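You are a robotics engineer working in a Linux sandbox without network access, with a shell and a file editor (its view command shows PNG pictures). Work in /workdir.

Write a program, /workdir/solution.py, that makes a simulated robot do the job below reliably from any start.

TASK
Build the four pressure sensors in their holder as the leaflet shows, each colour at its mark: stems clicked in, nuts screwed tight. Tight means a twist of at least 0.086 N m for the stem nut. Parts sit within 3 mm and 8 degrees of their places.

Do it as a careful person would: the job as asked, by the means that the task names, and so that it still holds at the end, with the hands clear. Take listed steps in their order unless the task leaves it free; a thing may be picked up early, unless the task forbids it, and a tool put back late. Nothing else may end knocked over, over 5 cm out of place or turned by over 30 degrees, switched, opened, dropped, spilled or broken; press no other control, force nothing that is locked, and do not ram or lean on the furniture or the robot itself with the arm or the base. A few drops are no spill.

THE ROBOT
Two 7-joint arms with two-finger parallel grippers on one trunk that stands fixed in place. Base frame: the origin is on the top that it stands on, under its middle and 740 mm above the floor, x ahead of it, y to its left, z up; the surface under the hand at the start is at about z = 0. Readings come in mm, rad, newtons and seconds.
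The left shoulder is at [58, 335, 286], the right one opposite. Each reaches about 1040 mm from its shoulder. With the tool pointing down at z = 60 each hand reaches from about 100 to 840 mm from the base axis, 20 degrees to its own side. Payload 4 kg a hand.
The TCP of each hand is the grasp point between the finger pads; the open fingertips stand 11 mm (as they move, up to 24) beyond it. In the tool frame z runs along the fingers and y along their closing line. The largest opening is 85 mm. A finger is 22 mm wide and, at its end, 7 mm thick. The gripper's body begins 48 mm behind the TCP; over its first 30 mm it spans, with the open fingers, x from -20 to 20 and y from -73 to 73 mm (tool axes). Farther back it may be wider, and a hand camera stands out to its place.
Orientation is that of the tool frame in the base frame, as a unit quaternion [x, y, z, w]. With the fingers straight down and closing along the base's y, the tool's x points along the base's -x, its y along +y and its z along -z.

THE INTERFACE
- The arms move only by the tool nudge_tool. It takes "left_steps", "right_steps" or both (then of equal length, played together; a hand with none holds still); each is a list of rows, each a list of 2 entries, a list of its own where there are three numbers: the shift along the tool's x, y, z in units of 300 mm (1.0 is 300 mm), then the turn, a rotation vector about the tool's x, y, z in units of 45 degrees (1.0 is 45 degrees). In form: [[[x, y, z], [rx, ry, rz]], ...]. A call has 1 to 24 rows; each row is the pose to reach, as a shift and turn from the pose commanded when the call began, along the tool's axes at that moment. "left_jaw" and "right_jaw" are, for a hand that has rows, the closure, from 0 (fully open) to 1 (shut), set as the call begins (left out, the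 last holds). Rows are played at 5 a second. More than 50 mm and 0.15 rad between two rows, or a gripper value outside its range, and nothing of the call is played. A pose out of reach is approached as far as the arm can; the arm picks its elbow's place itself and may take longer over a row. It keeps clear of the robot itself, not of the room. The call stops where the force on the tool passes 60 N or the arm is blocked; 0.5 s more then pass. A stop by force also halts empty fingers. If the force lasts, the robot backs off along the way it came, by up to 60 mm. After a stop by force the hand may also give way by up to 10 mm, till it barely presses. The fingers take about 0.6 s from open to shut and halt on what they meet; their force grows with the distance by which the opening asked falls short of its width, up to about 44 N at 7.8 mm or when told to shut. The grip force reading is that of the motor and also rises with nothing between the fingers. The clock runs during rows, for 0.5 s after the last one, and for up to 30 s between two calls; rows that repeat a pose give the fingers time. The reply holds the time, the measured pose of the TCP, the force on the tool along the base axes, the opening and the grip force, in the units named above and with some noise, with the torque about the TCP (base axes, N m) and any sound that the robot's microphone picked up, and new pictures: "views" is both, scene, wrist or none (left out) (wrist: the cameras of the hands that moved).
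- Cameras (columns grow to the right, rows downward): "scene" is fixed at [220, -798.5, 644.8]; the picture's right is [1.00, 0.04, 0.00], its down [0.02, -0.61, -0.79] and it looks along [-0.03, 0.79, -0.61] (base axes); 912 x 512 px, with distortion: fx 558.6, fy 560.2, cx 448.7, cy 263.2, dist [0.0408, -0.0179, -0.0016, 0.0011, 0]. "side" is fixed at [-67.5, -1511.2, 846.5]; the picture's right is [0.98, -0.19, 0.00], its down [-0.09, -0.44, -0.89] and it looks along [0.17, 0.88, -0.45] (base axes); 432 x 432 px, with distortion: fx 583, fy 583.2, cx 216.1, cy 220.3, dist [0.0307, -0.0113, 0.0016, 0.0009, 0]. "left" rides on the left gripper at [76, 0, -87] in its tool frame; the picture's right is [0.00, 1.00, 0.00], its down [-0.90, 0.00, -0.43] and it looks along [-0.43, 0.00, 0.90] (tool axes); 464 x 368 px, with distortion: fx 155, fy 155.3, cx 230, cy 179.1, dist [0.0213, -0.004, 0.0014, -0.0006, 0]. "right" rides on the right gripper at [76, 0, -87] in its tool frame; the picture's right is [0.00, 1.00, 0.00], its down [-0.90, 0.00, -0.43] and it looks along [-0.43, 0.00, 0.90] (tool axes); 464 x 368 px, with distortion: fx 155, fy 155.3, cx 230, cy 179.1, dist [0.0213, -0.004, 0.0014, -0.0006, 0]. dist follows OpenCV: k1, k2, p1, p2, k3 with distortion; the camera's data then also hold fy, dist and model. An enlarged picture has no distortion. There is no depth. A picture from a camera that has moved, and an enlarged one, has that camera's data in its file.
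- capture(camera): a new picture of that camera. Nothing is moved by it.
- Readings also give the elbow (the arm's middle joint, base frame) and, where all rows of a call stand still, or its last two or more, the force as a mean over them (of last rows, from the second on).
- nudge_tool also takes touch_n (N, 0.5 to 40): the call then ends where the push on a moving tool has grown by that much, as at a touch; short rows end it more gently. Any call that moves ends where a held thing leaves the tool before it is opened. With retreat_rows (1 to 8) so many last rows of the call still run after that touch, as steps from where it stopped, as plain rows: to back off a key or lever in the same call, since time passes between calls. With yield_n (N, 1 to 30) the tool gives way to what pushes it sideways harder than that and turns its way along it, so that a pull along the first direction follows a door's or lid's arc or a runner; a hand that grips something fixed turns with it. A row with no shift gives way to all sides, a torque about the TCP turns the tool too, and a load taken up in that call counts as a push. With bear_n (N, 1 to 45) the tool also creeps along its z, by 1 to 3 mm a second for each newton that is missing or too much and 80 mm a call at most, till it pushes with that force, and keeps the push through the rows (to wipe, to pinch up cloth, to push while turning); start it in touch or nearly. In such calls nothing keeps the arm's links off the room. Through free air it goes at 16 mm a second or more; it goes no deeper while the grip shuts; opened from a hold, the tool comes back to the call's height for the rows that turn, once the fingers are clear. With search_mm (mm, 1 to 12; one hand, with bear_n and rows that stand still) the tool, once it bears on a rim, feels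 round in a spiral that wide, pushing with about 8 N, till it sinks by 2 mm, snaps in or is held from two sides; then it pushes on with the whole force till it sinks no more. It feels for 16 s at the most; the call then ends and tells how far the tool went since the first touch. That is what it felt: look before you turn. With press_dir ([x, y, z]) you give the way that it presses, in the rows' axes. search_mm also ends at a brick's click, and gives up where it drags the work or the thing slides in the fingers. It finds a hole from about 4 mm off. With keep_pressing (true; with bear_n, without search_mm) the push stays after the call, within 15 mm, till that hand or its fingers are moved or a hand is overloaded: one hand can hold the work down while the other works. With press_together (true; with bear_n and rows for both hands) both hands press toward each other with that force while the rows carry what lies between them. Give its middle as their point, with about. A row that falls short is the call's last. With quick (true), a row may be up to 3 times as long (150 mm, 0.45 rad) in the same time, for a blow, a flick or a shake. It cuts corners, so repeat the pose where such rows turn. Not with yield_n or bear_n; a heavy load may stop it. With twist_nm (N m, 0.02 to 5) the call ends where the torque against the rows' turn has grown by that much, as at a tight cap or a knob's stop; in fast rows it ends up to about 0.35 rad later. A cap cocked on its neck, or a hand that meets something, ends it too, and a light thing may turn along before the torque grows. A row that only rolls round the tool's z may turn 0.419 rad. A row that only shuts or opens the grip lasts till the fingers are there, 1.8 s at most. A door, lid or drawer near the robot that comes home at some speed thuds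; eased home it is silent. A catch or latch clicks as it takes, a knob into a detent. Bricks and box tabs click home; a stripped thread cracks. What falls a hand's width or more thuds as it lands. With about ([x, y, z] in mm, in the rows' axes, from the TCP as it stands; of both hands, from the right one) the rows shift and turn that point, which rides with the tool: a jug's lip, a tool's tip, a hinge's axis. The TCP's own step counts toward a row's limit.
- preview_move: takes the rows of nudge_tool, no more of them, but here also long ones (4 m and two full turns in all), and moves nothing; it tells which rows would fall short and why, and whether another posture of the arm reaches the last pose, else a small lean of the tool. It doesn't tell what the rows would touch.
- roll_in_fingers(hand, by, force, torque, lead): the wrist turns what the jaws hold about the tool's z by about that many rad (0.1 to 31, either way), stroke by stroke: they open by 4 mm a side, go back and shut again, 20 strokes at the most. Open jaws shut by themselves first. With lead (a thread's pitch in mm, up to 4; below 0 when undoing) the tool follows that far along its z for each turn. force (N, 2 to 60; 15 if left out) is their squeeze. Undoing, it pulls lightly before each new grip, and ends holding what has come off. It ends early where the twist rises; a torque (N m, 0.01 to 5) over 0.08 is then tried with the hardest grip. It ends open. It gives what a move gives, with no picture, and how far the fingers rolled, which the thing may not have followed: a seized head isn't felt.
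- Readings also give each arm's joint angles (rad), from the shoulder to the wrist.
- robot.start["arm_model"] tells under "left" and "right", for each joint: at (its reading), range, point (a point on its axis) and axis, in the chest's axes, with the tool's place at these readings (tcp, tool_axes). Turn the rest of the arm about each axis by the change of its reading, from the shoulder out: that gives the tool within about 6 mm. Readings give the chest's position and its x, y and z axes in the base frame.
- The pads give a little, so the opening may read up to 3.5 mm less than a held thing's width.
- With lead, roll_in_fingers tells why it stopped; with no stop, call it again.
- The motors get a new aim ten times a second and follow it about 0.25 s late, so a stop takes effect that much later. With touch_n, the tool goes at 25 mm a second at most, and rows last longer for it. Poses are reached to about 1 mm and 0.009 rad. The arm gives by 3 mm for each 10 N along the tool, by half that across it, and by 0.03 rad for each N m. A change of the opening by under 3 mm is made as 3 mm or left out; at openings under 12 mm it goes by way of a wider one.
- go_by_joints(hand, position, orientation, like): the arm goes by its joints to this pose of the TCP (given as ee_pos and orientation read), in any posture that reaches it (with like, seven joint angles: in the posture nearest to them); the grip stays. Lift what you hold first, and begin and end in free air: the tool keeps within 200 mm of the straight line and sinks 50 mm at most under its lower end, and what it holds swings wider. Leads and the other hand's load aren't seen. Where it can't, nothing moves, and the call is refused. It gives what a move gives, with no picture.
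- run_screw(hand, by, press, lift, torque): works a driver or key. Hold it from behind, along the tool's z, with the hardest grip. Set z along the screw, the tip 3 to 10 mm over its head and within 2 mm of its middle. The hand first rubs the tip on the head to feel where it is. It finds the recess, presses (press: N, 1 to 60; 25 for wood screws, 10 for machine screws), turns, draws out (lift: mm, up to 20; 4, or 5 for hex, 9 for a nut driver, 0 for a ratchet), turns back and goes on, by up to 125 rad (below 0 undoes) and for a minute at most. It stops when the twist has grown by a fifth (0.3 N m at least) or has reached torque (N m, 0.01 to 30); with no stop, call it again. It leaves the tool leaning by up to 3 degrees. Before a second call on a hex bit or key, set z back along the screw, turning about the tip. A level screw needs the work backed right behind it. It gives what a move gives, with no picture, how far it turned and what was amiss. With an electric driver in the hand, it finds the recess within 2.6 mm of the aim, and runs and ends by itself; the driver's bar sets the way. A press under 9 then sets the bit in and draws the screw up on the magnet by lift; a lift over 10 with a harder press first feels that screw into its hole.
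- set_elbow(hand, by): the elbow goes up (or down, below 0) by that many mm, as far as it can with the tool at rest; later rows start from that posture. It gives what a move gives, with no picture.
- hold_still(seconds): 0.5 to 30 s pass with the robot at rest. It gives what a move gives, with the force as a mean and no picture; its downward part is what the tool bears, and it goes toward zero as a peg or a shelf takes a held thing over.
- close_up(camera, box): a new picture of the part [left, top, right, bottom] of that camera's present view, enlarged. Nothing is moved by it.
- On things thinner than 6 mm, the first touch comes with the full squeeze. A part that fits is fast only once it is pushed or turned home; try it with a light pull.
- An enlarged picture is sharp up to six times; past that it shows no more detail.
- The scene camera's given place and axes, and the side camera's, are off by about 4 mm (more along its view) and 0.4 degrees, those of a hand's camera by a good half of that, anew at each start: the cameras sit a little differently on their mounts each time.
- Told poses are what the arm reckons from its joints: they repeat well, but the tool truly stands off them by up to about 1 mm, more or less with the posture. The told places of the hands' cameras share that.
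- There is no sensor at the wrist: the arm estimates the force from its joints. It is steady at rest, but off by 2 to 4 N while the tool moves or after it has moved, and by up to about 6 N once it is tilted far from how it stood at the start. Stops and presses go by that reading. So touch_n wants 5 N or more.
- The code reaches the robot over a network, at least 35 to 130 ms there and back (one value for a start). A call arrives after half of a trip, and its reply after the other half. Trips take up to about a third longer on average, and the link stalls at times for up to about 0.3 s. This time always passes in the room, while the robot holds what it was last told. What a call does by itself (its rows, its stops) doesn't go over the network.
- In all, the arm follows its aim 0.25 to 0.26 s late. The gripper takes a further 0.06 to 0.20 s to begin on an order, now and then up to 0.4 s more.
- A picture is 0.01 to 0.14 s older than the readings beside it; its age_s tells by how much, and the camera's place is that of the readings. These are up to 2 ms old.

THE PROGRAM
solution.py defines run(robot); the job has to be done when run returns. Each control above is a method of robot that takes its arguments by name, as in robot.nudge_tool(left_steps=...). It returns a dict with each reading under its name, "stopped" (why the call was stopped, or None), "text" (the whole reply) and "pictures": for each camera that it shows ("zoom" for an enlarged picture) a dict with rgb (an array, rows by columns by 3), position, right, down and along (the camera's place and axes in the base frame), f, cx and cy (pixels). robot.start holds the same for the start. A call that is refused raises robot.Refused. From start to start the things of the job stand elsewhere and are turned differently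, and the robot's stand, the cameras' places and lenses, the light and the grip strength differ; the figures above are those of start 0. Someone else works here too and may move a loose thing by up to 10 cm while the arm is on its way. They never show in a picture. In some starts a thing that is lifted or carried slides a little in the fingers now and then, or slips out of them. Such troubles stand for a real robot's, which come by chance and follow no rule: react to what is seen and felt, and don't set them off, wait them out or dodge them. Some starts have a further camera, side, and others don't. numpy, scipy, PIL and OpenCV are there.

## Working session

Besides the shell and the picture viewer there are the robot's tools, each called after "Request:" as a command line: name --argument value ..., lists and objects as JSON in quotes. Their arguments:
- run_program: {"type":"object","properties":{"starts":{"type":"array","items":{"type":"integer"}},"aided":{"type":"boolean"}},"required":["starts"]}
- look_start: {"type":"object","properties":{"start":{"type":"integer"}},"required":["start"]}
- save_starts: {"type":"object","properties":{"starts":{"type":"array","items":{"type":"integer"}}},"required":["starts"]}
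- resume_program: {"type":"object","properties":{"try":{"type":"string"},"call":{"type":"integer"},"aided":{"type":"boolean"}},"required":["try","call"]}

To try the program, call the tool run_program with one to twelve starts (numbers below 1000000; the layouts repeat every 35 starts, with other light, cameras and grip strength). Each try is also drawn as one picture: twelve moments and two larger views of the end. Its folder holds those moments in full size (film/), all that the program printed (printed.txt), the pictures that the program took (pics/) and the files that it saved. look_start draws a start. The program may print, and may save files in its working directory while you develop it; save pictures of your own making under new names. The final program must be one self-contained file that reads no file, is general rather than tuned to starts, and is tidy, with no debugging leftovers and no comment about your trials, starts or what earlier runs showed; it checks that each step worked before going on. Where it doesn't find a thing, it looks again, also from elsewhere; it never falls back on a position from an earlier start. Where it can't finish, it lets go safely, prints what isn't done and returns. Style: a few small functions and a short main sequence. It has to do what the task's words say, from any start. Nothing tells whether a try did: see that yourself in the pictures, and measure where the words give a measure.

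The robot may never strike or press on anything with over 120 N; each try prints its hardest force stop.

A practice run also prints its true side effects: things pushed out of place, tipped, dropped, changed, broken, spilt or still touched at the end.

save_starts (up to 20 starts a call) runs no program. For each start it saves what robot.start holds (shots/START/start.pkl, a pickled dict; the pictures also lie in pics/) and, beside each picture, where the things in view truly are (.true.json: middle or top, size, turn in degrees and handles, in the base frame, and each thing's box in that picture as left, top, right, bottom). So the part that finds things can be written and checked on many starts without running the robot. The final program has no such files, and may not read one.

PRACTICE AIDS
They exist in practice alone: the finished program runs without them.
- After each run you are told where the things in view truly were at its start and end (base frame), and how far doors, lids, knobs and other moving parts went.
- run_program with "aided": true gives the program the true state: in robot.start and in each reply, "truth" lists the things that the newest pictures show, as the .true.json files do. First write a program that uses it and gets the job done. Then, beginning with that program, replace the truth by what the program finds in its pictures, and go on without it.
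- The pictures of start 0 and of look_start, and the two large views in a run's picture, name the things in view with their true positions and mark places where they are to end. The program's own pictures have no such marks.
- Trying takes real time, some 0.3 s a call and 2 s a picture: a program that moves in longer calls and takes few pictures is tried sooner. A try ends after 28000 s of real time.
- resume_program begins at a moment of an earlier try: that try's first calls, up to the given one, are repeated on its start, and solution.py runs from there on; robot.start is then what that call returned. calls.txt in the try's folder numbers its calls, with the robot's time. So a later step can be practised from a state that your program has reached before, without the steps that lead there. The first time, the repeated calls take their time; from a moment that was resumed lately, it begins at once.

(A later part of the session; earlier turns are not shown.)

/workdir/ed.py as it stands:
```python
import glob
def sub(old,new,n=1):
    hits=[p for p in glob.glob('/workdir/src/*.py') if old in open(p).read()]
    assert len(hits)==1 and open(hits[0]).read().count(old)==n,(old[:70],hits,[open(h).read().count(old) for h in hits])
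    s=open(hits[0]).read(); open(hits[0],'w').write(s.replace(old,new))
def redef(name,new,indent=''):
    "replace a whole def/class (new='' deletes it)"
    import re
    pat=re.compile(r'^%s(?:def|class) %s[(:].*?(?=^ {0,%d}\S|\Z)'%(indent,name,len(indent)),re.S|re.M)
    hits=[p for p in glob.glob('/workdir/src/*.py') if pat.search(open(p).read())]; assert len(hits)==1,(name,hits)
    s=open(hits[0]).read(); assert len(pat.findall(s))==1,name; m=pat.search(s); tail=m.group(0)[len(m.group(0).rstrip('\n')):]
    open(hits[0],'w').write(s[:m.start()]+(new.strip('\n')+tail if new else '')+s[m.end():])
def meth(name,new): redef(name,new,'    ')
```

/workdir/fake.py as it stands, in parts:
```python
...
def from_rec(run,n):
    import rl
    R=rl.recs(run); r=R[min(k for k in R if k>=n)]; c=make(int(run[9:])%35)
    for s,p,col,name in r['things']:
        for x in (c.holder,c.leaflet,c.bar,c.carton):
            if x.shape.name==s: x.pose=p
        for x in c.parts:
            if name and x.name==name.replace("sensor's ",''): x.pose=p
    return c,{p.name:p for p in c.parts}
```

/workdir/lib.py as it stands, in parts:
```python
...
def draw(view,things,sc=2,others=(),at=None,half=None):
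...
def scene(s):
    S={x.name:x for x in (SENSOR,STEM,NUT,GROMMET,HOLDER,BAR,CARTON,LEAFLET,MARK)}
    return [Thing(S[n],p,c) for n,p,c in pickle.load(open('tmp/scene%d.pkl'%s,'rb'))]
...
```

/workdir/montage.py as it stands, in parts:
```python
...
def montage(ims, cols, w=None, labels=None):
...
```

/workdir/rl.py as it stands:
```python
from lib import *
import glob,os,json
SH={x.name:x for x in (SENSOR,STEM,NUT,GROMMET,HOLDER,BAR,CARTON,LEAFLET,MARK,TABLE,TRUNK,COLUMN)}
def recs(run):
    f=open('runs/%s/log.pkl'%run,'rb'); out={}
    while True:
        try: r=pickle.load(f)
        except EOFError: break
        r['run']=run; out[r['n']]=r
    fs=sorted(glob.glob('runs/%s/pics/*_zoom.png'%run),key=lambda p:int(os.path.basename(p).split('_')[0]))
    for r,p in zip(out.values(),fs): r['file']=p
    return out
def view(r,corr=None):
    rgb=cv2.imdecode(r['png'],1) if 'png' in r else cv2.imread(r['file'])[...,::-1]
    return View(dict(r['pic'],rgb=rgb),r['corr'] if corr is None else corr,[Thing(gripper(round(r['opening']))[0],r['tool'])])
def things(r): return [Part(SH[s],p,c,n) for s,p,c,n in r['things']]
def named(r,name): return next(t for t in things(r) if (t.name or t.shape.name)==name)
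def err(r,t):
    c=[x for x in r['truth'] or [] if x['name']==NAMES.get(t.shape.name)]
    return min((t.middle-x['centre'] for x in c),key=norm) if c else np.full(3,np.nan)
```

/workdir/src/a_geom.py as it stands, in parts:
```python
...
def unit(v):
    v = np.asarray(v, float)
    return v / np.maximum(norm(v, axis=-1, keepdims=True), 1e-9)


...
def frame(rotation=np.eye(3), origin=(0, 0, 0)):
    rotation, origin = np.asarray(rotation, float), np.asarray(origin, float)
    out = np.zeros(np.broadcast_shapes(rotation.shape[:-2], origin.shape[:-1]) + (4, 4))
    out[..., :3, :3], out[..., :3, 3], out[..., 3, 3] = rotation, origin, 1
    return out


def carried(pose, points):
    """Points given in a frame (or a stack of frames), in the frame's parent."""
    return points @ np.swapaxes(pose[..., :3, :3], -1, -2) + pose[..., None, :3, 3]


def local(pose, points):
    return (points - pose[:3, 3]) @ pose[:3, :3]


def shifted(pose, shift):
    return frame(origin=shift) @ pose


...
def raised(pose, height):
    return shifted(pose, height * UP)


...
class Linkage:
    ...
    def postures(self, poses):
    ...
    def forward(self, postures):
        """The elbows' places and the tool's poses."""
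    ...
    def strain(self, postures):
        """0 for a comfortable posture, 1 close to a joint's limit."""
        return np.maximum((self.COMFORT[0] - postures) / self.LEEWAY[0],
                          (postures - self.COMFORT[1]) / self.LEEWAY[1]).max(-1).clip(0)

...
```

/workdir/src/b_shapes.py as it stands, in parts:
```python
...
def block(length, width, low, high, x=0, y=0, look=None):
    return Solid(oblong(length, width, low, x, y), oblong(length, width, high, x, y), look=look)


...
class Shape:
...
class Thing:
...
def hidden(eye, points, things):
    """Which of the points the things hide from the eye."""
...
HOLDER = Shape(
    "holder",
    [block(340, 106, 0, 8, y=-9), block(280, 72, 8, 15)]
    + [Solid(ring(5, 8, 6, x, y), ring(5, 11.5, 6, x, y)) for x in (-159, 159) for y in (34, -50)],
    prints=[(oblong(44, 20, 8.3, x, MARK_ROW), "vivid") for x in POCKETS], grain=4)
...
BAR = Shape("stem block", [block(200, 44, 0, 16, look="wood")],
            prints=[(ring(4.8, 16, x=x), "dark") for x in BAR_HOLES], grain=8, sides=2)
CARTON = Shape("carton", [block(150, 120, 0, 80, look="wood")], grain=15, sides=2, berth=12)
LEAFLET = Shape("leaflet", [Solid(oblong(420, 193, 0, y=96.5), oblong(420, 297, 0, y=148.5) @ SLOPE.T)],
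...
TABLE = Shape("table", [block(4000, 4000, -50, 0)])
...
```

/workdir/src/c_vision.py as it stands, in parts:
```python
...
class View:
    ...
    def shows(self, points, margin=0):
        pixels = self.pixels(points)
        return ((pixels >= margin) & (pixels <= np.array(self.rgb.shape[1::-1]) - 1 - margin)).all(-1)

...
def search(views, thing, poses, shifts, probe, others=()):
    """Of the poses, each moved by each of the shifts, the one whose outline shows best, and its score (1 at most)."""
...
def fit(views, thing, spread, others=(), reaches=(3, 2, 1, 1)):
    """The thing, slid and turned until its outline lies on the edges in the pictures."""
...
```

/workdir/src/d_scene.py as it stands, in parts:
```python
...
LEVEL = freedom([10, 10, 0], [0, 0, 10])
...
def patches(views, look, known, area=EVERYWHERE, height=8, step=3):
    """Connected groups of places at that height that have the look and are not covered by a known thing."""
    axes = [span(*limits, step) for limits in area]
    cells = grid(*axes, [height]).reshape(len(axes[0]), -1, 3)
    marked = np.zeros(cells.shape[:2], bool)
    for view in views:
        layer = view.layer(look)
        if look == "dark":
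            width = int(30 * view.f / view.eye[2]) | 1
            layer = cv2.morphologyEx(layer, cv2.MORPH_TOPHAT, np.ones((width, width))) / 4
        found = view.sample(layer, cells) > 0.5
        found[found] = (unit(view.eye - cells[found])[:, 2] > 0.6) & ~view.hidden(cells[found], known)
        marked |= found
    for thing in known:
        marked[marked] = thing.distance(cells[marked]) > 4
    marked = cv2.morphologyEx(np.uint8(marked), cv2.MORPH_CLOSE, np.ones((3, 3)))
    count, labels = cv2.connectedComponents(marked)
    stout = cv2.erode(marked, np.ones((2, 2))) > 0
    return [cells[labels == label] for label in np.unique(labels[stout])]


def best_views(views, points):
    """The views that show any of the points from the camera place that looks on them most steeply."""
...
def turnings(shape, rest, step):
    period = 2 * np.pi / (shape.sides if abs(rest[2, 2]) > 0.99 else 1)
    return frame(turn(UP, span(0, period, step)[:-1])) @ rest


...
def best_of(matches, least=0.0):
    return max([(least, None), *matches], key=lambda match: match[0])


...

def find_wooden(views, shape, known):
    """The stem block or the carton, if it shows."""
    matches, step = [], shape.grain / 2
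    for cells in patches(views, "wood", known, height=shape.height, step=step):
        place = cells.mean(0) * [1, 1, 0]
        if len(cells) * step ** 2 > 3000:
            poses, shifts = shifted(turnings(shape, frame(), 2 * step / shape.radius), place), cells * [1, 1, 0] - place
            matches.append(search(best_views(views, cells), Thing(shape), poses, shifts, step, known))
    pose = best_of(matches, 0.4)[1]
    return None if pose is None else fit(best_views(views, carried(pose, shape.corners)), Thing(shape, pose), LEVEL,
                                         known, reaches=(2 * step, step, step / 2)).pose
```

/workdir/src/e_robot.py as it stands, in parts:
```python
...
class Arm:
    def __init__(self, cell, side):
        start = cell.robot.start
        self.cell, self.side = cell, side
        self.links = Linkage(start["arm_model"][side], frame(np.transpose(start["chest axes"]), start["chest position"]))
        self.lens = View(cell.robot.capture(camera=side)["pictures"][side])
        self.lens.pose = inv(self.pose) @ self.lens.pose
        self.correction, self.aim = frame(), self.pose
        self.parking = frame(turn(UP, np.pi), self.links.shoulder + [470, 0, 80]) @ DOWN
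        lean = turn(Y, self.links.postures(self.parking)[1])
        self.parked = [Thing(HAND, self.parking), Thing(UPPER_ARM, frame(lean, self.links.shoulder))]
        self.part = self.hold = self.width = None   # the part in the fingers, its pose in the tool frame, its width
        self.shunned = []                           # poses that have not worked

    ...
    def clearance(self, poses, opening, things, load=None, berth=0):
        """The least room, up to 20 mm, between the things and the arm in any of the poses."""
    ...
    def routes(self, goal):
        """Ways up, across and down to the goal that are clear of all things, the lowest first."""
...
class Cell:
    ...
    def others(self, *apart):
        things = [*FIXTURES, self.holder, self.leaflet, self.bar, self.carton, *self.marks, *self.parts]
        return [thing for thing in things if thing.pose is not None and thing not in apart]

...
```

View /workdir/tmp/m.png

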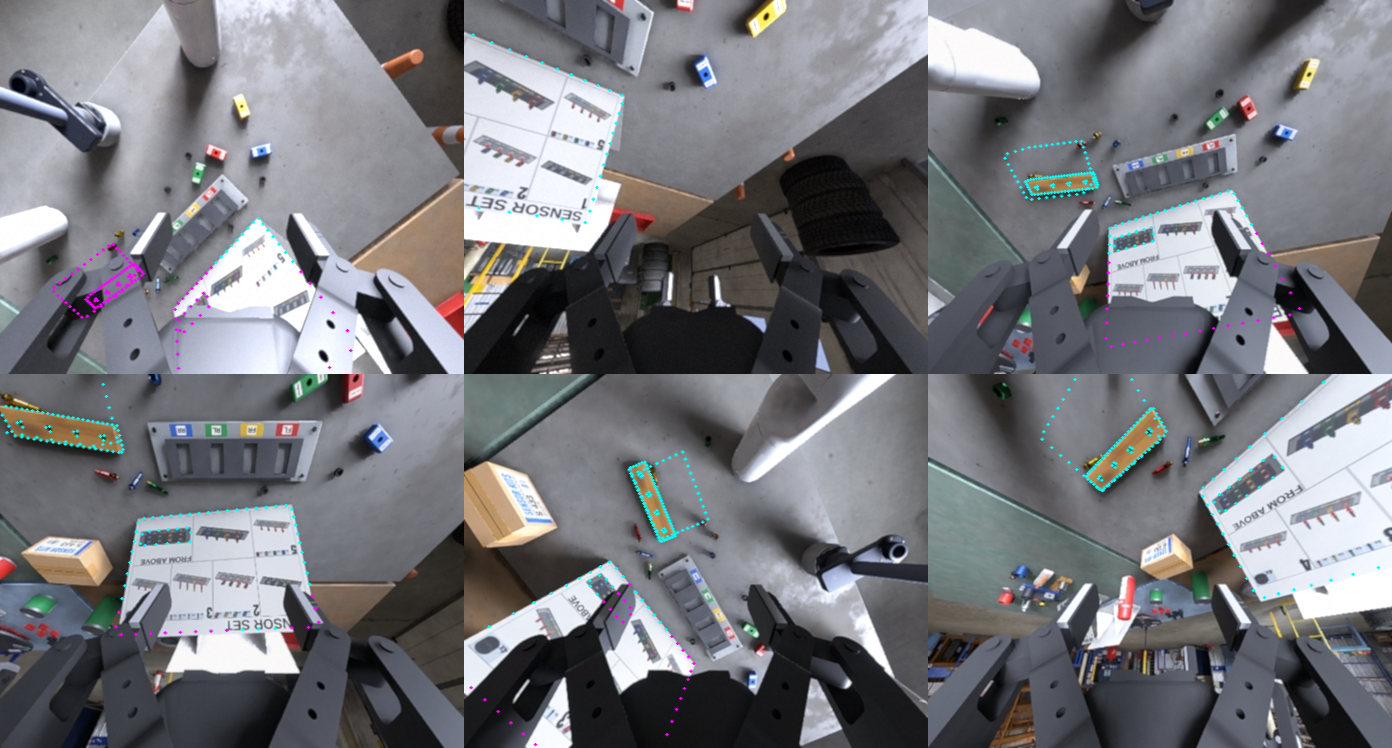

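```bash
cd /workdir && python3 - <<'E'
from ed import *
sub("""        found[found] = (unit(view.eye - cells[found])[:, 2] > 0.6) & ~view.hidden(cells[found], known)
""","""        rays = unit(cells[found] - view.eye)
        found[found] = (rays[:, 2] < height / 400 - 0.6) & ~view.hidden(cells[found] + 2 * (height - 8) * rays, known)
""")
E
cat > tmp/a.py <<'E'
from fake import *
from rl import *
for s in range(35):
    T=scene(s); c=[t for t in T if t.shape is CARTON]
    if c: print(s,local(T[0].pose,c[0].middle).round(),end='; ')
print()
ims=[]
for run in sorted(os.listdir('runs'))[-12:]:
    R=recs(run); ns=[n for n,r in R.items() if r['fn'] and 'survey' in r['fn'][-1]]
    r=R[min(k for k in R if k>ns[29])]; oth=[t for t in things(r) if t.shape.berth and t.shape is not CARTON or t.shape in (BAR,HOLDER,TABLE)]
    W=[view(R[n]) for n in ns[:30:5]]; shape=CARTON; step=7.5; M=[]
    for cells in patches(W,'wood',oth,height=80,step=step):
        place = cells.mean(0) * [1, 1, 0]
        if len(cells)*step**2>1500:
            poses, shifts = shifted(turnings(shape, frame(), 2 * step / shape.radius), place), cells * [1, 1, 0] - place
            bv=best_views(W, cells); m=search(bv, Thing(shape), poses, shifts, step, oth); M.append((m[0],m[1],bv[0])); print(run,len(cells),place.round(),round(m[0],2),end=' | ')
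    print()
    if M: m=max(M,key=lambda m:m[0]); ims.append(draw(m[2],[Thing(CARTON,m[1])],1,at=m[1][:3,3],half=110))
cv2.imwrite('tmp/m.png',montage(ims,6))
E
python3 - < tmp/a.py | cut -c1-900
```

```text
6 [505. 323.  40.]; 
019_start1 1220 [ 740. -379.    0.] 0.34 | 019_start1 58 [740. 429.   0.] 0.07 | 019_start1 38 [1061. -495.    0.] 0.08 | 
019_start10 1126 [ 717. -557.    0.] 0.37 | 019_start10 31 [749. 118.   0.] 0.05 | 019_start10 37 [744. 271.   0.] 0.04 | 
019_start26 1425 [ 763. -402.    0.] 0.42 | 019_start26 61 [726. 343.   0.] 0.06 | 019_start26 120 [846. 409.   0.] 0.19 | 
019_start5 99 [ 372. -221.    0.] 0.27 | 019_start5 829 [ 696. -398.    0.] 0.29 | 019_start5 758 [796. 352.   0.] 0.33 | 
020_start0 42 [ 319. -202.    0.] 0.19 | 020_start0 1082 [ 683. -382.    0.] 0.39 | 020_start0 80 [680. 424.   0.] 0.06 | 020_start0 62 [731. 273.   0.] 0.05 | 020_start0 109 [870. 464.   0.] 0.19 | 
020_start13 909 [ 700. -521.    0.] 0.38 | 020_start13 331 [798. 351.   0.] 0.16 | 020_start13 142 [ 964. -331.    0.] 0.0 | 020_start13 38 [1009. -593.    0.] 0.17 | 
020_start2 74 [131. 397.   0.] 0.13 | 020_start2 99 [318. 401.   0.] 0.13 | 020_start2 1141 [932. 411.   0.] 0.39 | 
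020_start22 38 [ 376. -232.    0.] 0.16 | 020_start22 920 [ 703. -386.    0.] 0.3 | 020_start22 224 [734. 369.   0.] 0.08 | 
020_start23 68 [ 321. -366.    0.] 0.26 | 020_start23 946 [ 712. -459.    0.] 0.28 | 020_start23 52 [745. 220.   0.] 0.06 | 020_start23 36 [729. 381.   0.] 0.05 | 
020_start3 30 [ 396. -401.    0.] 0.15 | 020_start3 925 [ 714. -532.    0.] 0.35 | 020_start3 241 [731. 244.   0.] 0.08 | 020_start3 138 [866. 394.   0.] 0.13 | 020_start3 159 [ 968. -340.    0.] 0.18 | 
020_start4 35 [ 398. -319.    0.] 0.19 | 020_start4 1395 [ 768. -403.    0.] 0.45 | 020_start4 65 [724. 373.   0.] 0.08 | 020_start4 42 [796. 465.   0.] 0.07 | 020_start4 37 [912. 421.   0.] 0.1 | 
020_start9 42 [ 369. -370.    0.] 0.2 | 020_start9 1545 [ 756. -422.    0.] 0.38 | 
```

View /workdir/tmp/m.png

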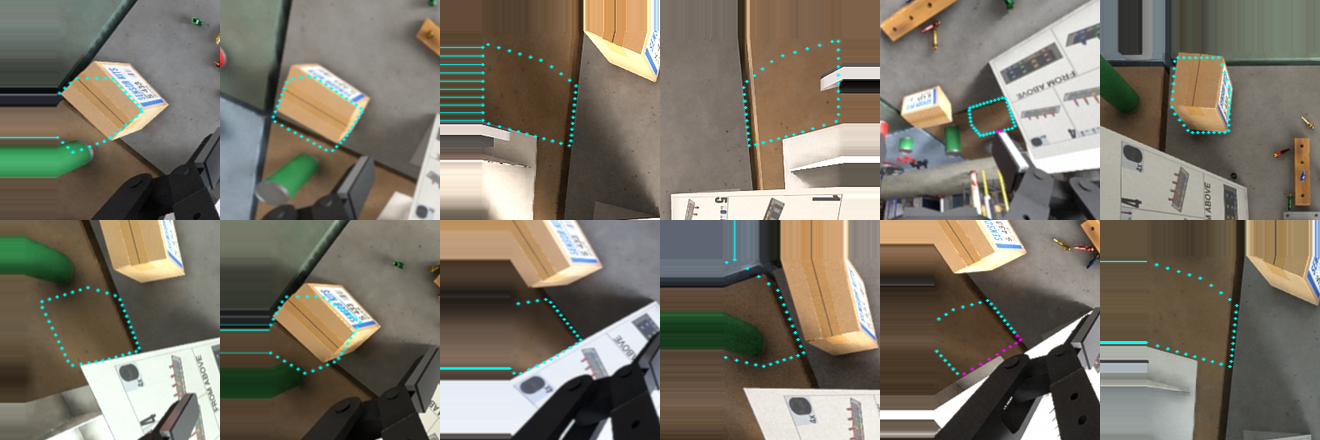

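```bash
cd /workdir && cat > tmp/a.py <<'E'
from fake import *
from rl import *
ims=[]
C2=Shape("carton", [block(150, 120, 0, 80, look="light")], grain=15, sides=2, berth=12)
for run in sorted(os.listdir('runs'))[-12:]:
    R=recs(run); ns=[n for n,r in R.items() if r['fn'] and 'survey' in r['fn'][-1]]
    r=R[min(k for k in R if k>ns[29])]; oth=[t for t in things(r) if t.shape.berth and t.shape is not CARTON or t.shape in (BAR,HOLDER,TABLE)]
    W=[view(R[n]) for n in ns[:30:5]]; shape=C2; step=7.5; M=[]; t0=time.time()
    for cells in patches(W,'wood',oth,height=80,step=step):
        place = cells.mean(0) * [1, 1, 0]
        if len(cells)*step**2>3000:
            poses, shifts = shifted(turnings(shape, frame(), 2 * step / shape.radius), place), cells * [1, 1, 0] - place
            m=search(W, Thing(shape), poses, shifts, step, oth); M.append((m[0],m[1])); print(run,len(cells),m[1][:2,3].round(),round(m[0],2),end=' | ')
    print(round(time.time()-t0,1))
    if M: m=max(M,key=lambda m:m[0]); t=fit(W,Thing(C2,m[1]),LEVEL,oth,(15,7,4)); ims.append(draw(best_views(W,t.corners)[0],[t],1,at=m[1][:3,3],half=110))
cv2.imwrite('tmp/m.png',montage(ims,6))
E
python3 - < tmp/a.py | cut -c1-900
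```

```text
019_start1 1220 [ 652. -480.] 0.69 | 019_start1 58 [772. 458.] 0.06 | 0.9
019_start10 1126 [ 652. -630.] 0.91 | 0.7
019_start26 1425 [ 645. -585.] 0.69 | 019_start26 61 [758. 338.] 0.1 | 019_start26 120 [862. 420.] 0.27 | 1.1
019_start5 99 [ 360. -195.] 0.11 | 019_start5 829 [ 652. -435.] 0.84 | 019_start5 758 [862. 405.] 0.29 | 1.1
020_start0 1082 [ 600. -480.] 0.58 | 020_start0 80 [660. 435.] 0.05 | 020_start0 62 [772. 255.] 0.13 | 020_start0 109 [810. 480.] 0.35 | 1.0
020_start13 909 [ 652. -585.] 0.85 | 020_start13 331 [862. 390.] 0.27 | 020_start13 142 [ 938. -285.] 0.09 | 0.9
020_start2 74 [ 45. 442.] 0.09 | 020_start2 99 [345. 420.] 0.11 | 020_start2 1141 [1035.  308.] 0.73 | 0.9
020_start22 920 [ 652. -435.] 0.91 | 020_start22 224 [698. 292.] 0.09 | 0.8
020_start23 68 [ 270. -368.] 0.23 | 020_start23 946 [ 652. -532.] 0.8 | 0.7
020_start3 925 [ 652. -585.] 0.77 | 020_start3 241 [712. 112.] 0.07 | 020_start3 138 [862. 375.] 0.29 | 020_start3 159 [ 915. -390.] 0.09 | 1.1
020_start4 1395 [ 652. -532.] 0.76 | 020_start4 65 [712. 428.] 0.08 | 0.9
020_start9 1545 [ 652. -585.] 0.73 | 0.7
```

View /workdir/tmp/m.png

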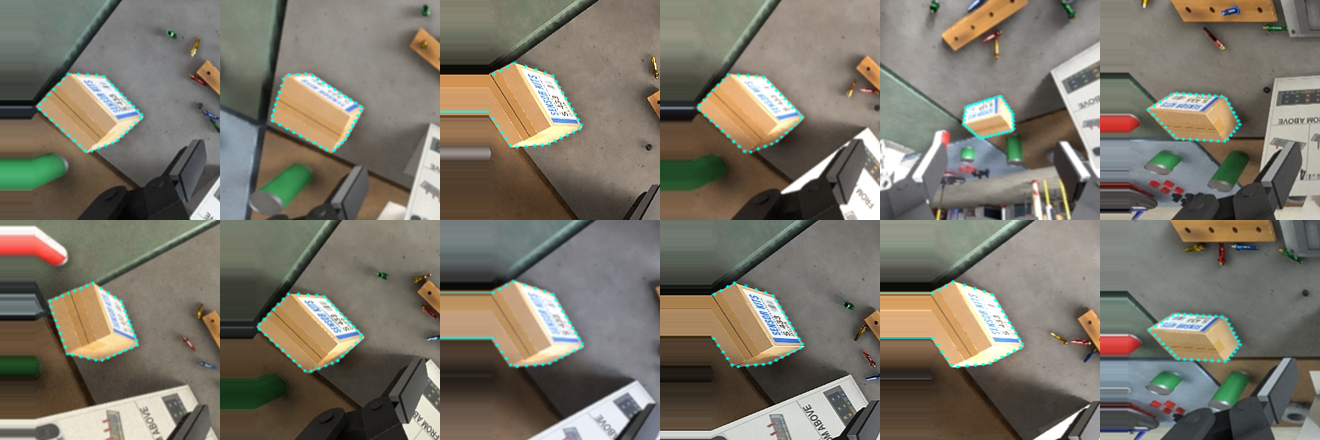

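```bash
cd /workdir && python3 - <<'E'
from ed import *
sub('[block(150, 120, 0, 80, look="wood")]','[block(150, 120, 0, 80, look="light")]')
redef('find_wooden','''
def find_wooden(views, shape, known):
    """The stem block or the carton, if it shows."""
    matches, step = [], shape.grain / 2
    for cells in patches(views, "wood", known, height=shape.height, step=step):
        place, showing = cells.mean(0) * [1, 1, 0], [view for view in views if view.shows(cells).any()]
        if len(cells) * step ** 2 > 3000:
            poses, shifts = shifted(turnings(shape, frame(), 2 * step / shape.radius), place), cells * [1, 1, 0] - place
            matches.append(search(showing, Thing(shape), poses, shifts, step, known))
    pose = best_of(matches, 0.42)[1]
    return None if pose is None else fit(best_views(views, carried(pose, shape.corners)), Thing(shape, pose), LEVEL,
                                         known, reaches=(2 * step, step, step / 2)).pose
''')
E
./tb 020_start4 "TROUBLE" 22 3 1 200; ./tb 020_start2 "TROUBLE" 10 3 2 200
```

```text
 112 137.0 < track red sensor 0.81 [380.5 74.8 16.5] ax[1. -0.01 0. ] ERR[0.5 -0.2 -0.5] 
 113 138.4 . nudge r 4 [380.3 74.6 61.3] F [0.3 1.5 -0.7] Tz -0.06 o0.0 g26 
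 113 138.4 < stand_over red sensor right,[380.5 74.8 49. ] 
 113 138.4 tilt 0 q [0.84 0.77 -0.09 1.57 0.09 0.81 2.17]
 114 141.1 . nudge r 11 {touch_n: 6} [380.6 75.1 49. ] F [0. 2. -0.5] Tz -0.01 o0.0 g26 TOUCH11
 115 142.2 . nudge r 3 [380.5 75.4 74.1] F [0.1 1.8 -1.7] Tz -0.20 o0.0 g27 
 115 142.2 > build_in yellow sensor
 115 142.2 > inspect yellow sensor
 117 146.2 . nudge r 17 [360.7 247. 120.3] F [0.7 1.3 -0.4] Tz -0.04 o0.0 g27 
 119 147.6 . nudge r 4 [438.2 246.8 119.6] F [0.6 1.7 -0.9] Tz -0.18 o0.0 g27 
 120 147.6 < find_part yellow sensor 0.91,[398.2 355.1 0. ] [398.2 355.1 8.5] ax[-0.89 0.45 0. ] ERR[0.2 0.1 -0.5] 
 120 147.6 < settle yellow sensor [398.2 355.1 0. ] [398.2 355.1 8.5] ax[-0.89 0.45 0. ] ERR[0.2 0.1 -0.5] 
 120 147.6 < inspect yellow sensor True 
 120 147.6 > pick yellow sensor
 120 147.6 > reach_for yellow sensor
 122 152.6 . nudge r 20 [525.4 -336.5 364.5] F [0.7 1.9 -1.2] Tz -0.12 o0.0 g26 
 123 153.8 . set_e r 0 {by: 300} [525.4 -336.4 364.6] F [-0.7 2.8 -0.4] Tz -0.13 o0.0 g27 
 125 156.8 . nudge l 12 [397.8 354.7 69.3] F [1.4 5.5 0.9] Tz 0.09 o85.2 g0 
 126 158.5 . nudge l 3 {left_jaw: 0.55} [397.9 354.7 69.4] F [0.6 3.5 0.9] Tz 0.14 o38.0 g0 
 126 158.5 < reach_for yellow sensor left,[0. 0. 31.4],26 
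 126 158.5 tilt 0 q [0.05 0.48 0.17 2.19 -0.18 0.48 0.72]
 127 158.5 < track yellow sensor 0.00 [398.2 355.1 8.5] ax[-0.89 0.45 0. ] ERR[1.2 51.1 -0.5] 
 127 158.5 TROUBLE it is no longer there
 127 158.5 > build_in green sensor
 127 158.5 > inspect green sensor
 129 160.8 . nudge l 8 [436.3 219.1 119.6] F [0.7 1.6 1.5] Tz 0.10 o38.0 g0 
 87 89.9 . nudge l 3 {left_jaw: 0.2} [333.5 -24. 63.5] F [0.5 -0.4 0.8] Tz 0.25 o68.4 g0 
 87 89.9 < reach_for red sensor left,[-0. -0. 25.4],56 
 87 89.9 tilt 0 q [1.06 0.65 0.21 1.83 -0.2 0.68 -0.61]
 88 89.9 < track red sensor 0.97 [332.2 -25.2 8.5] ax[0.12 0.99 0. ] ERR[-0.8 0.8 -0.5] 
 89 91.2 . nudge l 3 [331.7 -25.5 63.6] F [1.8 -1.1 2.2] Tz 0.23 o68.4 g0 
 90 96.1 . nudge l 22 {touch_n: 6} [331.7 -25. 24.9] F [2.1 -0.7 1.5] Tz 0.25 o68.4 g0 
 91 97.5 . nudge l 3 {left_jaw: 0.45} [331.7 -25. 24.9] F [2.1 -0.8 1.4] Tz 0.24 o56.0 g24 
 91 97.5 < pick red sensor left 
 91 97.5 > carry 
 93 98.8 . nudge l 8 [385.8 7. 70.4] F [1.1 0.9 2.2] Tz 0.15 o47.2 g0 stopped in row 4 (left hand): the held thing left the tool
 93 98.8 TROUBLE it slipped out of the fingers
 93 98.8 > build_in yellow sensor
 93 98.8 > inspect yellow sensor
 95 101.9 . nudge l 12 [121.9 -50. 119.3] F [1. -0.5 1. ] Tz 0.25 o47.2 g0 
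--
 188 244.8 < reach_for red sensor left,[0. 11.6 18.7],56 cpu5.8
 188 244.8 tilt 30 q [1.1 0.61 -0.13 2.25 1.7 0.48 0.62]
 189 244.8 < track red sensor 0.30 [329.7 -19.3 13. ] ax[-0.29 -0.96 0. ] ERR[-1.3 1.7 4. ] 
 190 246.0 . nudge l 3 [319.7 -17. 62.4] F [1. 0. 1.2] Tz -0.03 o66.8 g0 
 191 250.8 . nudge l 21 {touch_n: 6} [319.6 -16.7 24.4] F [1.9 -0.3 2.5] Tz 0.28 o66.8 g0 
 192 252.2 . nudge l 3 {left_jaw: 0.45} [319.6 -16.7 24.5] F [2.1 -0.3 3. ] Tz 0.27 o56.0 g25 
 192 252.2 < pick red sensor left cpu5.9
 192 252.2 > carry 
 194 262.3 . nudge l 24 [284.3 -37.5 70.2] F [2. -1.3 1.5] Tz 0.33 o56.0 g25 
 195 263.9 . nudge l 13 [276.1 -42. 70.2] F [0.1 0.6 1.8] Tz 0.21 o46.8 g0 stopped in row 6 (left hand): the held thing left the tool
 195 263.9 TROUBLE it slipped out of the fingers
 195 263.9 > build_in red sensor
 195 263.9 > inspect red sensor
 197 268.2 . nudge l 18 [229.2 -100.6 120.2] F [0.5 0.9 2.5] Tz 0.01 o46.8 g0 
```

```bash
cd /workdir && ./tb 020_start4 "no hand can get there" 16 0 1 200; ./tb 020_start23 "no hand can get there" 14 0 1 200;  ./tb 020_start2 "no hand can get there" 24 0 1 200 | uniq -f2 | head -24; ./lg 020_start2 170 188 200
```

```text
 330 488.2 > carry 
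 332 493.6 . nudge l 24 [352. -75.8 80.1] F [0.1 3.8 -1.1] Tz 0.02 o9.6 g33 
 333 495.4 . nudge l 6 [362.7 -81.2 80.6] F [1.2 4.4 0.1] Tz 0.12 o9.6 g33 
 334 497.1 . set_e l 0 {by: 300} [363.1 -80.2 80.5] F [-0.2 4. -0.9] Tz 0.03 o9.6 g32 
 334 497.1 < carry [378.8 -65.7 16. ],True 
 334 497.1 tilt 60 q [1.5 1.16 0.25 1.2 0.62 1.47 -2.4 ]
 334 497.1 > insert 
 335 497.1 < track green sensor 0.23 [378.8 -65.7 16.5] ax[1. -0. 0.] ERR[-1.2 0.3 -0.5] 
 335 497.1 prior [378.7 -64.8 72. ] ax[-0. 0. 1.] ERR[-0.3 0.2 -1. ]
 335 497.1 < track_held green sensors stem [378.8 -65.4 44.2] [378.7 -65.8 71.2] ax[-0.01 -0.02 1. ] ERR[-0.3 -0.8 -1.8] 
 336 498.3 . nudge l 3 [363.3 -81.1 65.1] F [2.5 2.4 -1.5] Tz 0.44 o9.6 g32 
 337 500.2 . nudge l 10 {touch_n: 6} [363.6 -81.6 57.3] F [-0.8 5.5 0. ] Tz -0.18 o9.6 g33 TOUCH7
 338 501.9 . nudge l 6 {touch_n: 12} [363.6 -81.7 51.4] F [1.2 3.4 6. ] Tz 0.32 o9.6 g33 
 339 503.9 . nudge l 3 {left_jaw: 0.76} [363.5 -81.7 51.4] F [1.3 3.3 1.7] Tz 0.29 o20.4 g0 
 339 503.9 > press green sensors stem
 339 503.9 > stand_over green sensors stem
 339 503.9 TROUBLE no hand can get there
 316 444.2 . nudge r 24 [353.9 82. 80.8] F [-1.2 0.7 1.5] Tz -0.19 o9.6 g30 
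 317 446.2 . nudge r 5 [362.1 85. 80.5] F [-1.8 0.9 0. ] Tz -0.03 o9.6 g30 
 318 447.7 . set_e r 0 {by: 300} [362. 85.2 80.8] F [-0.7 0.8 0.1] Tz -0.23 o9.6 g29 
 318 447.7 < carry [380.1 74.6 16. ],True 
 318 447.7 tilt 60 q [1.58 1.07 0.26 1.45 0.76 1.24 -2.43]
 318 447.7 > insert 
 319 447.7 < track red sensor 0.35 [379.8 75. 16.5] ax[1. -0. 0.] ERR[-0.2 0. -0.5] 
 319 447.7 prior [380.1 74.6 71.7] ax[0.01 -0. 1. ] ERR[0.1 0.6 -0.3]
 319 447.7 < track_held red sensors stem [381.9 73.2 44.8] [380.7 73.9 71.7] ax[-0.05 0.03 1. ] ERR[0.7 -0.1 -0.3] 
 320 449.1 . nudge r 3 [361.3 86.1 66. ] F [-3.1 0.7 -1.3] Tz 0.03 o9.6 g30 
 321 451.6 . nudge r 10 {touch_n: 6} [361.8 85.2 52.8] F [-2.7 -0.4 1.7] Tz 0.18 o9.6 g30 TOUCH10
 322 453.0 . nudge r 3 {right_jaw: 0.76} [361.8 85.2 52.7] F [-2.6 -0.5 0.6] Tz 0.18 o20.3 g0 
 322 453.0 > press red sensors stem
 322 453.0 > stand_over red sensors stem
 322 453.0 TROUBLE no hand can get there
 353 531.0 tilt 45 q [0.79 1.22 -0.14 0.76 0.85 1.53 1.02]
 353 531.0 > insert 
 354 531.0 < track blue sensor 0.71 [638.1 34.4 16.5] ax[-0.03 1. 0. ] ERR[3.1 4.4 -0.5] 
 354 531.0 prior [633.7 31.6 72.7] ax[0.01 0.01 1. ] ERR[0.7 1.6 1.7]
 354 531.0 < track_held blue sensors stem [633.7 31. 46.1] [633.7 31.4 73.1] ax[0. 0.01 1. ] ERR[0.7 1.4 2.1] 
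 355 532.4 . nudge l 3 [628.6 16.4 72. ] F [0.7 -0.7 2. ] Tz 0.28 o9.6 g29 
 356 534.4 . nudge l 11 {touch_n: 6} [628.7 16.2 68. ] F [-0.2 -1.2 2. ] Tz 0.42 o9.6 g29 TOUCH7
 357 536.3 . nudge l 9 {touch_n: 12} [628.4 16.5 68.1] F [0.7 -1.3 1.5] Tz 0.26 o9.6 g29 TOUCH7
 358 542.4 . nudge l 2 {bear_n: 10, search_mm: 4} [626.5 15. 59.7] F [-0.5 -1.4 3.1] Tz 0.18 o9.6 g28 the left tool went since the first touch: [-2.6, -1.1, -8.3] | stopped in row 2 (left hand): it sa
 359 543.8 . nudge l 3 {left_jaw: 0.76} [626.5 15. 59.8] F [-0.2 -0.9 1.6] Tz 0.18 o20.4 g0 
 359 543.8 > press blue sensors stem
 359 543.8 > stand_over blue sensors stem
 360 543.8 . preview left hand would fall short: row 8, 9, 10, 11, 12, 13, 14, 15, 16 (row 8: joint 4, 6 at its end (1 is at the shoulder); short by 11.0 mm and 0.0 rad; another posture of the arm rea
 361 543.8 . preview left hand would fall short: row 7, 8, 9, 10, 11, 12, 13, 14, 15, 16, 17, 18, 19 (row 7: joint 4, 6 at its end (1 is at the shoulder); short by 36.0 mm and 0.0 rad; another posture
 362 543.8 . preview left hand would fall short: row 8, 9, 10, 11, 12, 13, 14, 15, 16 (row 8: joint 4, 6 at its end (1 is at the shoulder); short by 36.0 mm and 0.0 rad; another posture of the arm rea
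 363 543.8 . preview left hand would fall short: row 8, 9 (row 8: joint 4, 6 at its end (1 is at the shoulder); short by 11.0 mm and 0.0 rad; another posture of the arm reaches the last pose)
 364 543.8 . preview left hand would fall short: row 6, 7, 8, 9, 10, 11, 12, 13, 14, 15, 16, 17, 18, 19, 20 (row 6: joint 4, 6 at its end (1 is at the shoulder); short by 36.0 mm and 0.0 rad; another 
 365 543.8 . preview left hand would fall short: row 8, 9 (row 8: joint 4, 6 at its end (1 is at the shoulder); short by 11.0 mm and 0.0 rad; another posture of the arm reaches the last pose)
 369 543.8 . preview left hand would fall short: row 5, 6, 7, 8, 9, 10, 11, 12, 13, 14, 15, 16, 17, 18, 19, 20 (row 5: joint 4, 6 at its end (1 is at the shoulder); short by 11.0 mm and 0.0 rad; anoth
 370 543.8 . preview left hand would fall short: row 8, 9, 10, 11, 12, 13, 14, 15, 16, 17, 18, 19, 20 (row 8: joint 4, 6 at its end (1 is at the shoulder); short by 36.0 mm and 0.0 rad; another postur
 371 543.8 . preview left hand would fall short: row 8, 9, 10, 11, 12, 13, 14, 15, 16 (row 8: joint 4, 6 at its end (1 is at the shoulder); short by 11.0 mm and 0.0 rad; another posture of the arm rea
 371 543.8 TROUBLE no hand can get there
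 170 212.4 . nudge r 3 {'right_jaw': 0.56} [634.7 29.4 42.3] F [0.5 2.6 0.1] Tz 0.08 o37.2 g0 
 170 212.4 > press blue sensor
 170 212.4 > stand_over blue sensor
 172 214.3 . nudge r 6 [635.2 31.6 109.1] F [0.6 2.8 1. ] Tz 0.07 o37.2 g0 
 173 215.8 . nudge r 3 {'right_jaw': 1.0} [635.2 31.5 109. ] F [0.6 2.8 0.9] Tz 0.07 o0.0 g23 
 174 215.8 < track blue sensor 0.67 [634.8 30.2 16.5] ax[-0.02 1. 0. ] ERR[-0.2 0.2 -0.5] 
 175 217.3 . nudge r 4 [634.8 29.9 60.8] F [-0.8 0.3 1.5] Tz 0.06 o0.0 g22 
 175 217.3 < stand_over blue sensor right,[634.8 30.2 49. ] 
 175 217.3 tilt 0 q [0.47 1.14 -0.27 0.76 0.26 1.27 0.92]
 176 220.0 . nudge r 10 {'touch_n': 6} [635.1 30.3 49.2] F [0.9 2.3 1.4] Tz 0.08 o0.0 g23 TOUCH10
 177 221.1 . nudge r 3 [635.1 30. 74.4] F [1.5 0.9 -1.3] Tz -0.05 o0.0 g23 
 177 221.1 > build_in red sensor
 177 221.1 > inspect red sensor
 179 225.2 . nudge r 17 [527.9 -334.9 365.2] F [0.5 1.4 -0.6] Tz 0.02 o0.0 g23 
 181 228.7 . nudge l 14 [359. 87.5 120. ] F [1.8 -0.8 1.6] Tz 0.10 o0.0 g22 
 183 230.1 . nudge l 4 [305.7 33.8 120. ] F [1.2 0.9 3.3] Tz 0.17 o0.0 g23 
 184 230.1 < find_part red sensor 0.49,[344.4 -23.9 13. ] [336.2 -21.5 13. ] ax[-0.29 -0.96 0. ] ERR[5.2 -0.5 4. ] 
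 184 230.1 < settle red sensor [344.4 -23.9 13. ] [336.2 -21.4 13. ] ax[-0.29 -0.96 0. ] ERR[5.2 -0.4 4. ] 
 184 230.1 < inspect red sensor True 
 184 230.1 > pick red sensor
 184 230.1 > reach_for red sensor
 186 242.0 . nudge l 24 [326. -18.5 62.9] F [2.2 0.9 2.4] Tz 0.14 o0.0 g23 
 187 243.0 . nudge l 2 [326.8 -19. 62.8] F [2.2 1. 2.1] Tz -0.04 o0.0 g23 
 188 244.8 . nudge l 3 {'left_jaw': 0.21} [326.8 -18.9 62.7] F [2.2 0.9 2.2] Tz -0.04 o66.8 g0 
 188 244.8 < reach_for red sensor left,[0. 11.6 18.7],56 cpu5.8
 188 244.8 tilt 30 q [1.1 0.61 -0.13 2.25 1.7 0.48 0.62]
```

```bash
cd /workdir && cat >> fake.py <<'E'
def put(arm,pose,opening=None):
    r=arm.cell.robot.r; h=arm.side; L=arm.links
    r[h+'_ee_pos']=list(pose[:3,3]); r[h+'_orientation']=list(Rot.from_matrix(pose[:3,:3]).as_quat()); r[h+"_elbow"]=L.forward(L.postures(pose))[0]; r[h+'_joint angles']=[0]*6+[L.roll_sign*L.postures(pose)[-1]]
    if opening is not None: r[h+'_opening']=opening
    arm.cell.readings=r; arm.aim=pose
E
cat > tmp/a.py <<'E'
from fake import *
from rl import *
for run,n,k in ('020_start4',335,0),('020_start23',319,1),('020_start2',354,0):
    c,N=from_rec(run,n); a=c.arms[k]; r=recs(run)[n]; put(a,raised(r['tool'],-28),20)
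    print(run,a.links.postures(a.pose),a.links.shoulder)
    oth=c.others(N[r['held'].replace("sensor's ",'')])
    for h in 70,150,300:
        p=raised(a.pose,h-a.pose[2,3]); keep=c.arms[1-k].parked; o={}
        for t in oth+keep:
            c.arms[1-k].parked=[]; v=a.clearance(p,20,[t],None,8)
            if v<10: o[repr(t)]=round(v,1)
        c.arms[1-k].parked=keep; print(h,o,a.links.strain(a.links.postures(p)))
print(np.array(c.robot.start['arm_model']['left']['range']).T)
E
python3 - < tmp/a.py | cut -c1-300;  grep -m1 "^ 36[03]" runs/020_start2/log.txt; sed -n '363p' runs/020_start2/calls.txt | cut -c1-900
```

```text
020_start4 [-1.39  1.22  1.15  0.8   1.55 -2.53] [ 58.93 335.18 285.9 ]
70 {'dark idle arm': np.float64(7.4)} 0.03207293908691122
150 {'dark idle arm': np.float64(-18.3)} 0.0
300 {'dark idle arm': np.float64(-58.4)} 0.6459139486880678
020_start23 [ 1.44  1.13  1.4  -0.95  1.35  2.57] [  59.47 -335.32  285.7 ]
70 {'dark idle arm': np.float64(8.3)} 0.11823366652849776
150 {'dark idle arm': np.float64(-9.0)} 0.0
300 {'dark idle arm': np.float64(-22.8)} 0.0
020_start2 [-0.84  1.27  0.73  0.73  1.48  1.05] [ 57.77 334.89 285.8 ]
70 {'green stem': np.float64(8.1)} 0.0
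150 {'dark idle hand': np.float64(-7.9)} 0.0
300 {'dark idle hand': np.float64(-7.9)} 0.9717574007678098
[[-3.05 -2.2  -3.05  0.03 -3.05 -2.04 -3.05]
 [ 3.05  2.2   3.05  2.53  3.05  2.04  3.05]]
 360  543.8       . preview left hand would fall short: row 8, 9, 10, 11, 12, 13, 14, 15, 16 (row 8: joint 4, 6 at its end (1 is at the shoulder); short by 11.0 mm and 0.0 rad; another posture of the arm reaches the last pose)
363 544.5 s preview_move
```

```bash
cd /workdir && cat > tmp/a.py <<'E'
from fake import *
from rl import *
for run,n,k in ('020_start2',354,0),:
    c,N=from_rec(run,n); a=c.arms[k]; r=recs(run)[n]; put(a,raised(r['tool'],-28),20); N['blue stem'].pose=N['blue stem'].goal
    for route in a.routes(a.parking):
        print(len(route)); print(np.c_[route[:,:3,3],a.links.postures(route)][:12])
        break
E
python3 - < tmp/a.py | cut -c1-300; ./lg 020_start2 360 420 330 | cut -c1-330 | grep -v "^[0-9]* [0-9.]* [<>]" | head -14; sed -n '364,370p' runs/020_start2/calls.txt; ls runs/020_start2 | head -20
```

```text
35
[[623.9   14.    83.88  -0.84   1.23   0.73   0.73   1.51   1.07]
 [623.9   14.   108.55  -0.84   1.2    0.72   0.73   1.54   1.1 ]
 [623.9   14.   133.23  -0.84   1.17   0.7    0.73   1.57   1.13]
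 [623.9   14.   157.91  -0.84   1.15   0.68   0.73   1.61   1.16]
 [623.9   14.   182.58  -0.84   1.13   0.65   0.73   1.65   1.2 ]
 [623.9   14.   207.26  -0.84   1.11   0.61   0.73   1.69   1.24]
 [623.9   14.   231.94  -0.84   1.1    0.56   0.74   1.74   1.28]
 [623.9   14.   256.62  -0.84   1.09   0.49   0.75   1.79   1.33]
 [623.9   14.   281.29  -0.84   1.1    0.4    0.76   1.85   1.39]
 [623.9   14.   305.97  -0.84   1.12   0.27   0.79   1.93   1.47]
 [623.9   14.   330.65  -0.84   1.2    0.     0.85   2.06   1.62]
 [623.9   14.   355.32  -0.84   1.17   0.     0.86   2.08   1.65]]
 360 543.8 . preview left hand would fall short: row 8, 9, 10, 11, 12, 13, 14, 15, 16 (row 8: joint 4, 6 at its end (1 is at the shoulder); short by 11.0 mm and 0.0 rad; another posture of the arm reaches the last pose)
 361 543.8 . preview left hand would fall short: row 7, 8, 9, 10, 11, 12, 13, 14, 15, 16, 17, 18, 19 (row 7: joint 4, 6 at its end (1 is at the shoulder); short by 36.0 mm and 0.0 rad; another posture of the arm reaches the last pose)
 362 543.8 . preview left hand would fall short: row 8, 9, 10, 11, 12, 13, 14, 15, 16 (row 8: joint 4, 6 at its end (1 is at the shoulder); short by 36.0 mm and 0.0 rad; another posture of the arm reaches the last pose)
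 363 543.8 . preview left hand would fall short: row 8, 9 (row 8: joint 4, 6 at its end (1 is at the shoulder); short by 11.0 mm and 0.0 rad; another posture of the arm reaches the last pose)
 364 543.8 . preview left hand would fall short: row 6, 7, 8, 9, 10, 11, 12, 13, 14, 15, 16, 17, 18, 19, 20 (row 6: joint 4, 6 at its end (1 is at the shoulder); short by 36.0 mm and 0.0 rad; another posture of the arm reaches the last pose)
 365 543.8 . preview left hand would fall short: row 8, 9 (row 8: joint 4, 6 at its end (1 is at the shoulder); short by 11.0 mm and 0.0 rad; another posture of the arm reaches the last pose)
 366 543.8 . preview left hand would fall short: row 8, 9 (row 8: joint 4, 6 at its end (1 is at the shoulder); short by 11.0 mm and 0.0 rad; another posture of the arm reaches the last pose)
 367 543.8 . preview left hand would fall short: row 8, 9 (row 8: joint 4, 6 at its end (1 is at the shoulder); short by 11.0 mm and 0.0 rad; another posture of the arm reaches the last pose)
 368 543.8 . preview left hand would fall short: row 8, 9 (row 8: joint 4, 6 at its end (1 is at the shoulder); short by 11.0 mm and 0.0 rad; another posture of the arm reaches the last pose)
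 369 543.8 . preview left hand would fall short: row 5, 6, 7, 8, 9, 10, 11, 12, 13, 14, 15, 16, 17, 18, 19, 20 (row 5: joint 4, 6 at its end (1 is at the shoulder); short by 11.0 mm and 0.0 rad; another posture of the arm reaches the last pose)
 370 543.8 . preview left hand would fall short: row 8, 9, 10, 11, 12, 13, 14, 15, 16, 17, 18, 19, 20 (row 8: joint 4, 6 at its end (1 is at the shoulder); short by 36.0 mm and 0.0 rad; another posture of the arm reaches the last pose)
 371 543.8 . preview left hand would fall short: row 8, 9, 10, 11, 12, 13, 14, 15, 16 (row 8: joint 4, 6 at its end (1 is at the shoulder); short by 11.0 mm and 0.0 rad; another posture of the arm reaches the last pose)
 371 543.8 TROUBLE no hand can get there
 371 543.8 > build_in yellow sensor's stem
364 544.8 s preview_move
365 544.9 s preview_move
366 545.1 s preview_move
367 545.3 s preview_move
368 545.5 s preview_move
369 545.7 s preview_move
370 545.9 s preview_move
calls.txt
film
film.png
log.pkl
log.txt
pics
printed.txt
solution.py
state_120.pkl
state_147.pkl
state_177.pkl
state_195.pkl
state_231.pkl
state_261.pkl
state_294.pkl
state_301.pkl
state_336.pkl
state_371.pkl
state_383.pkl
state_395.pkl
```

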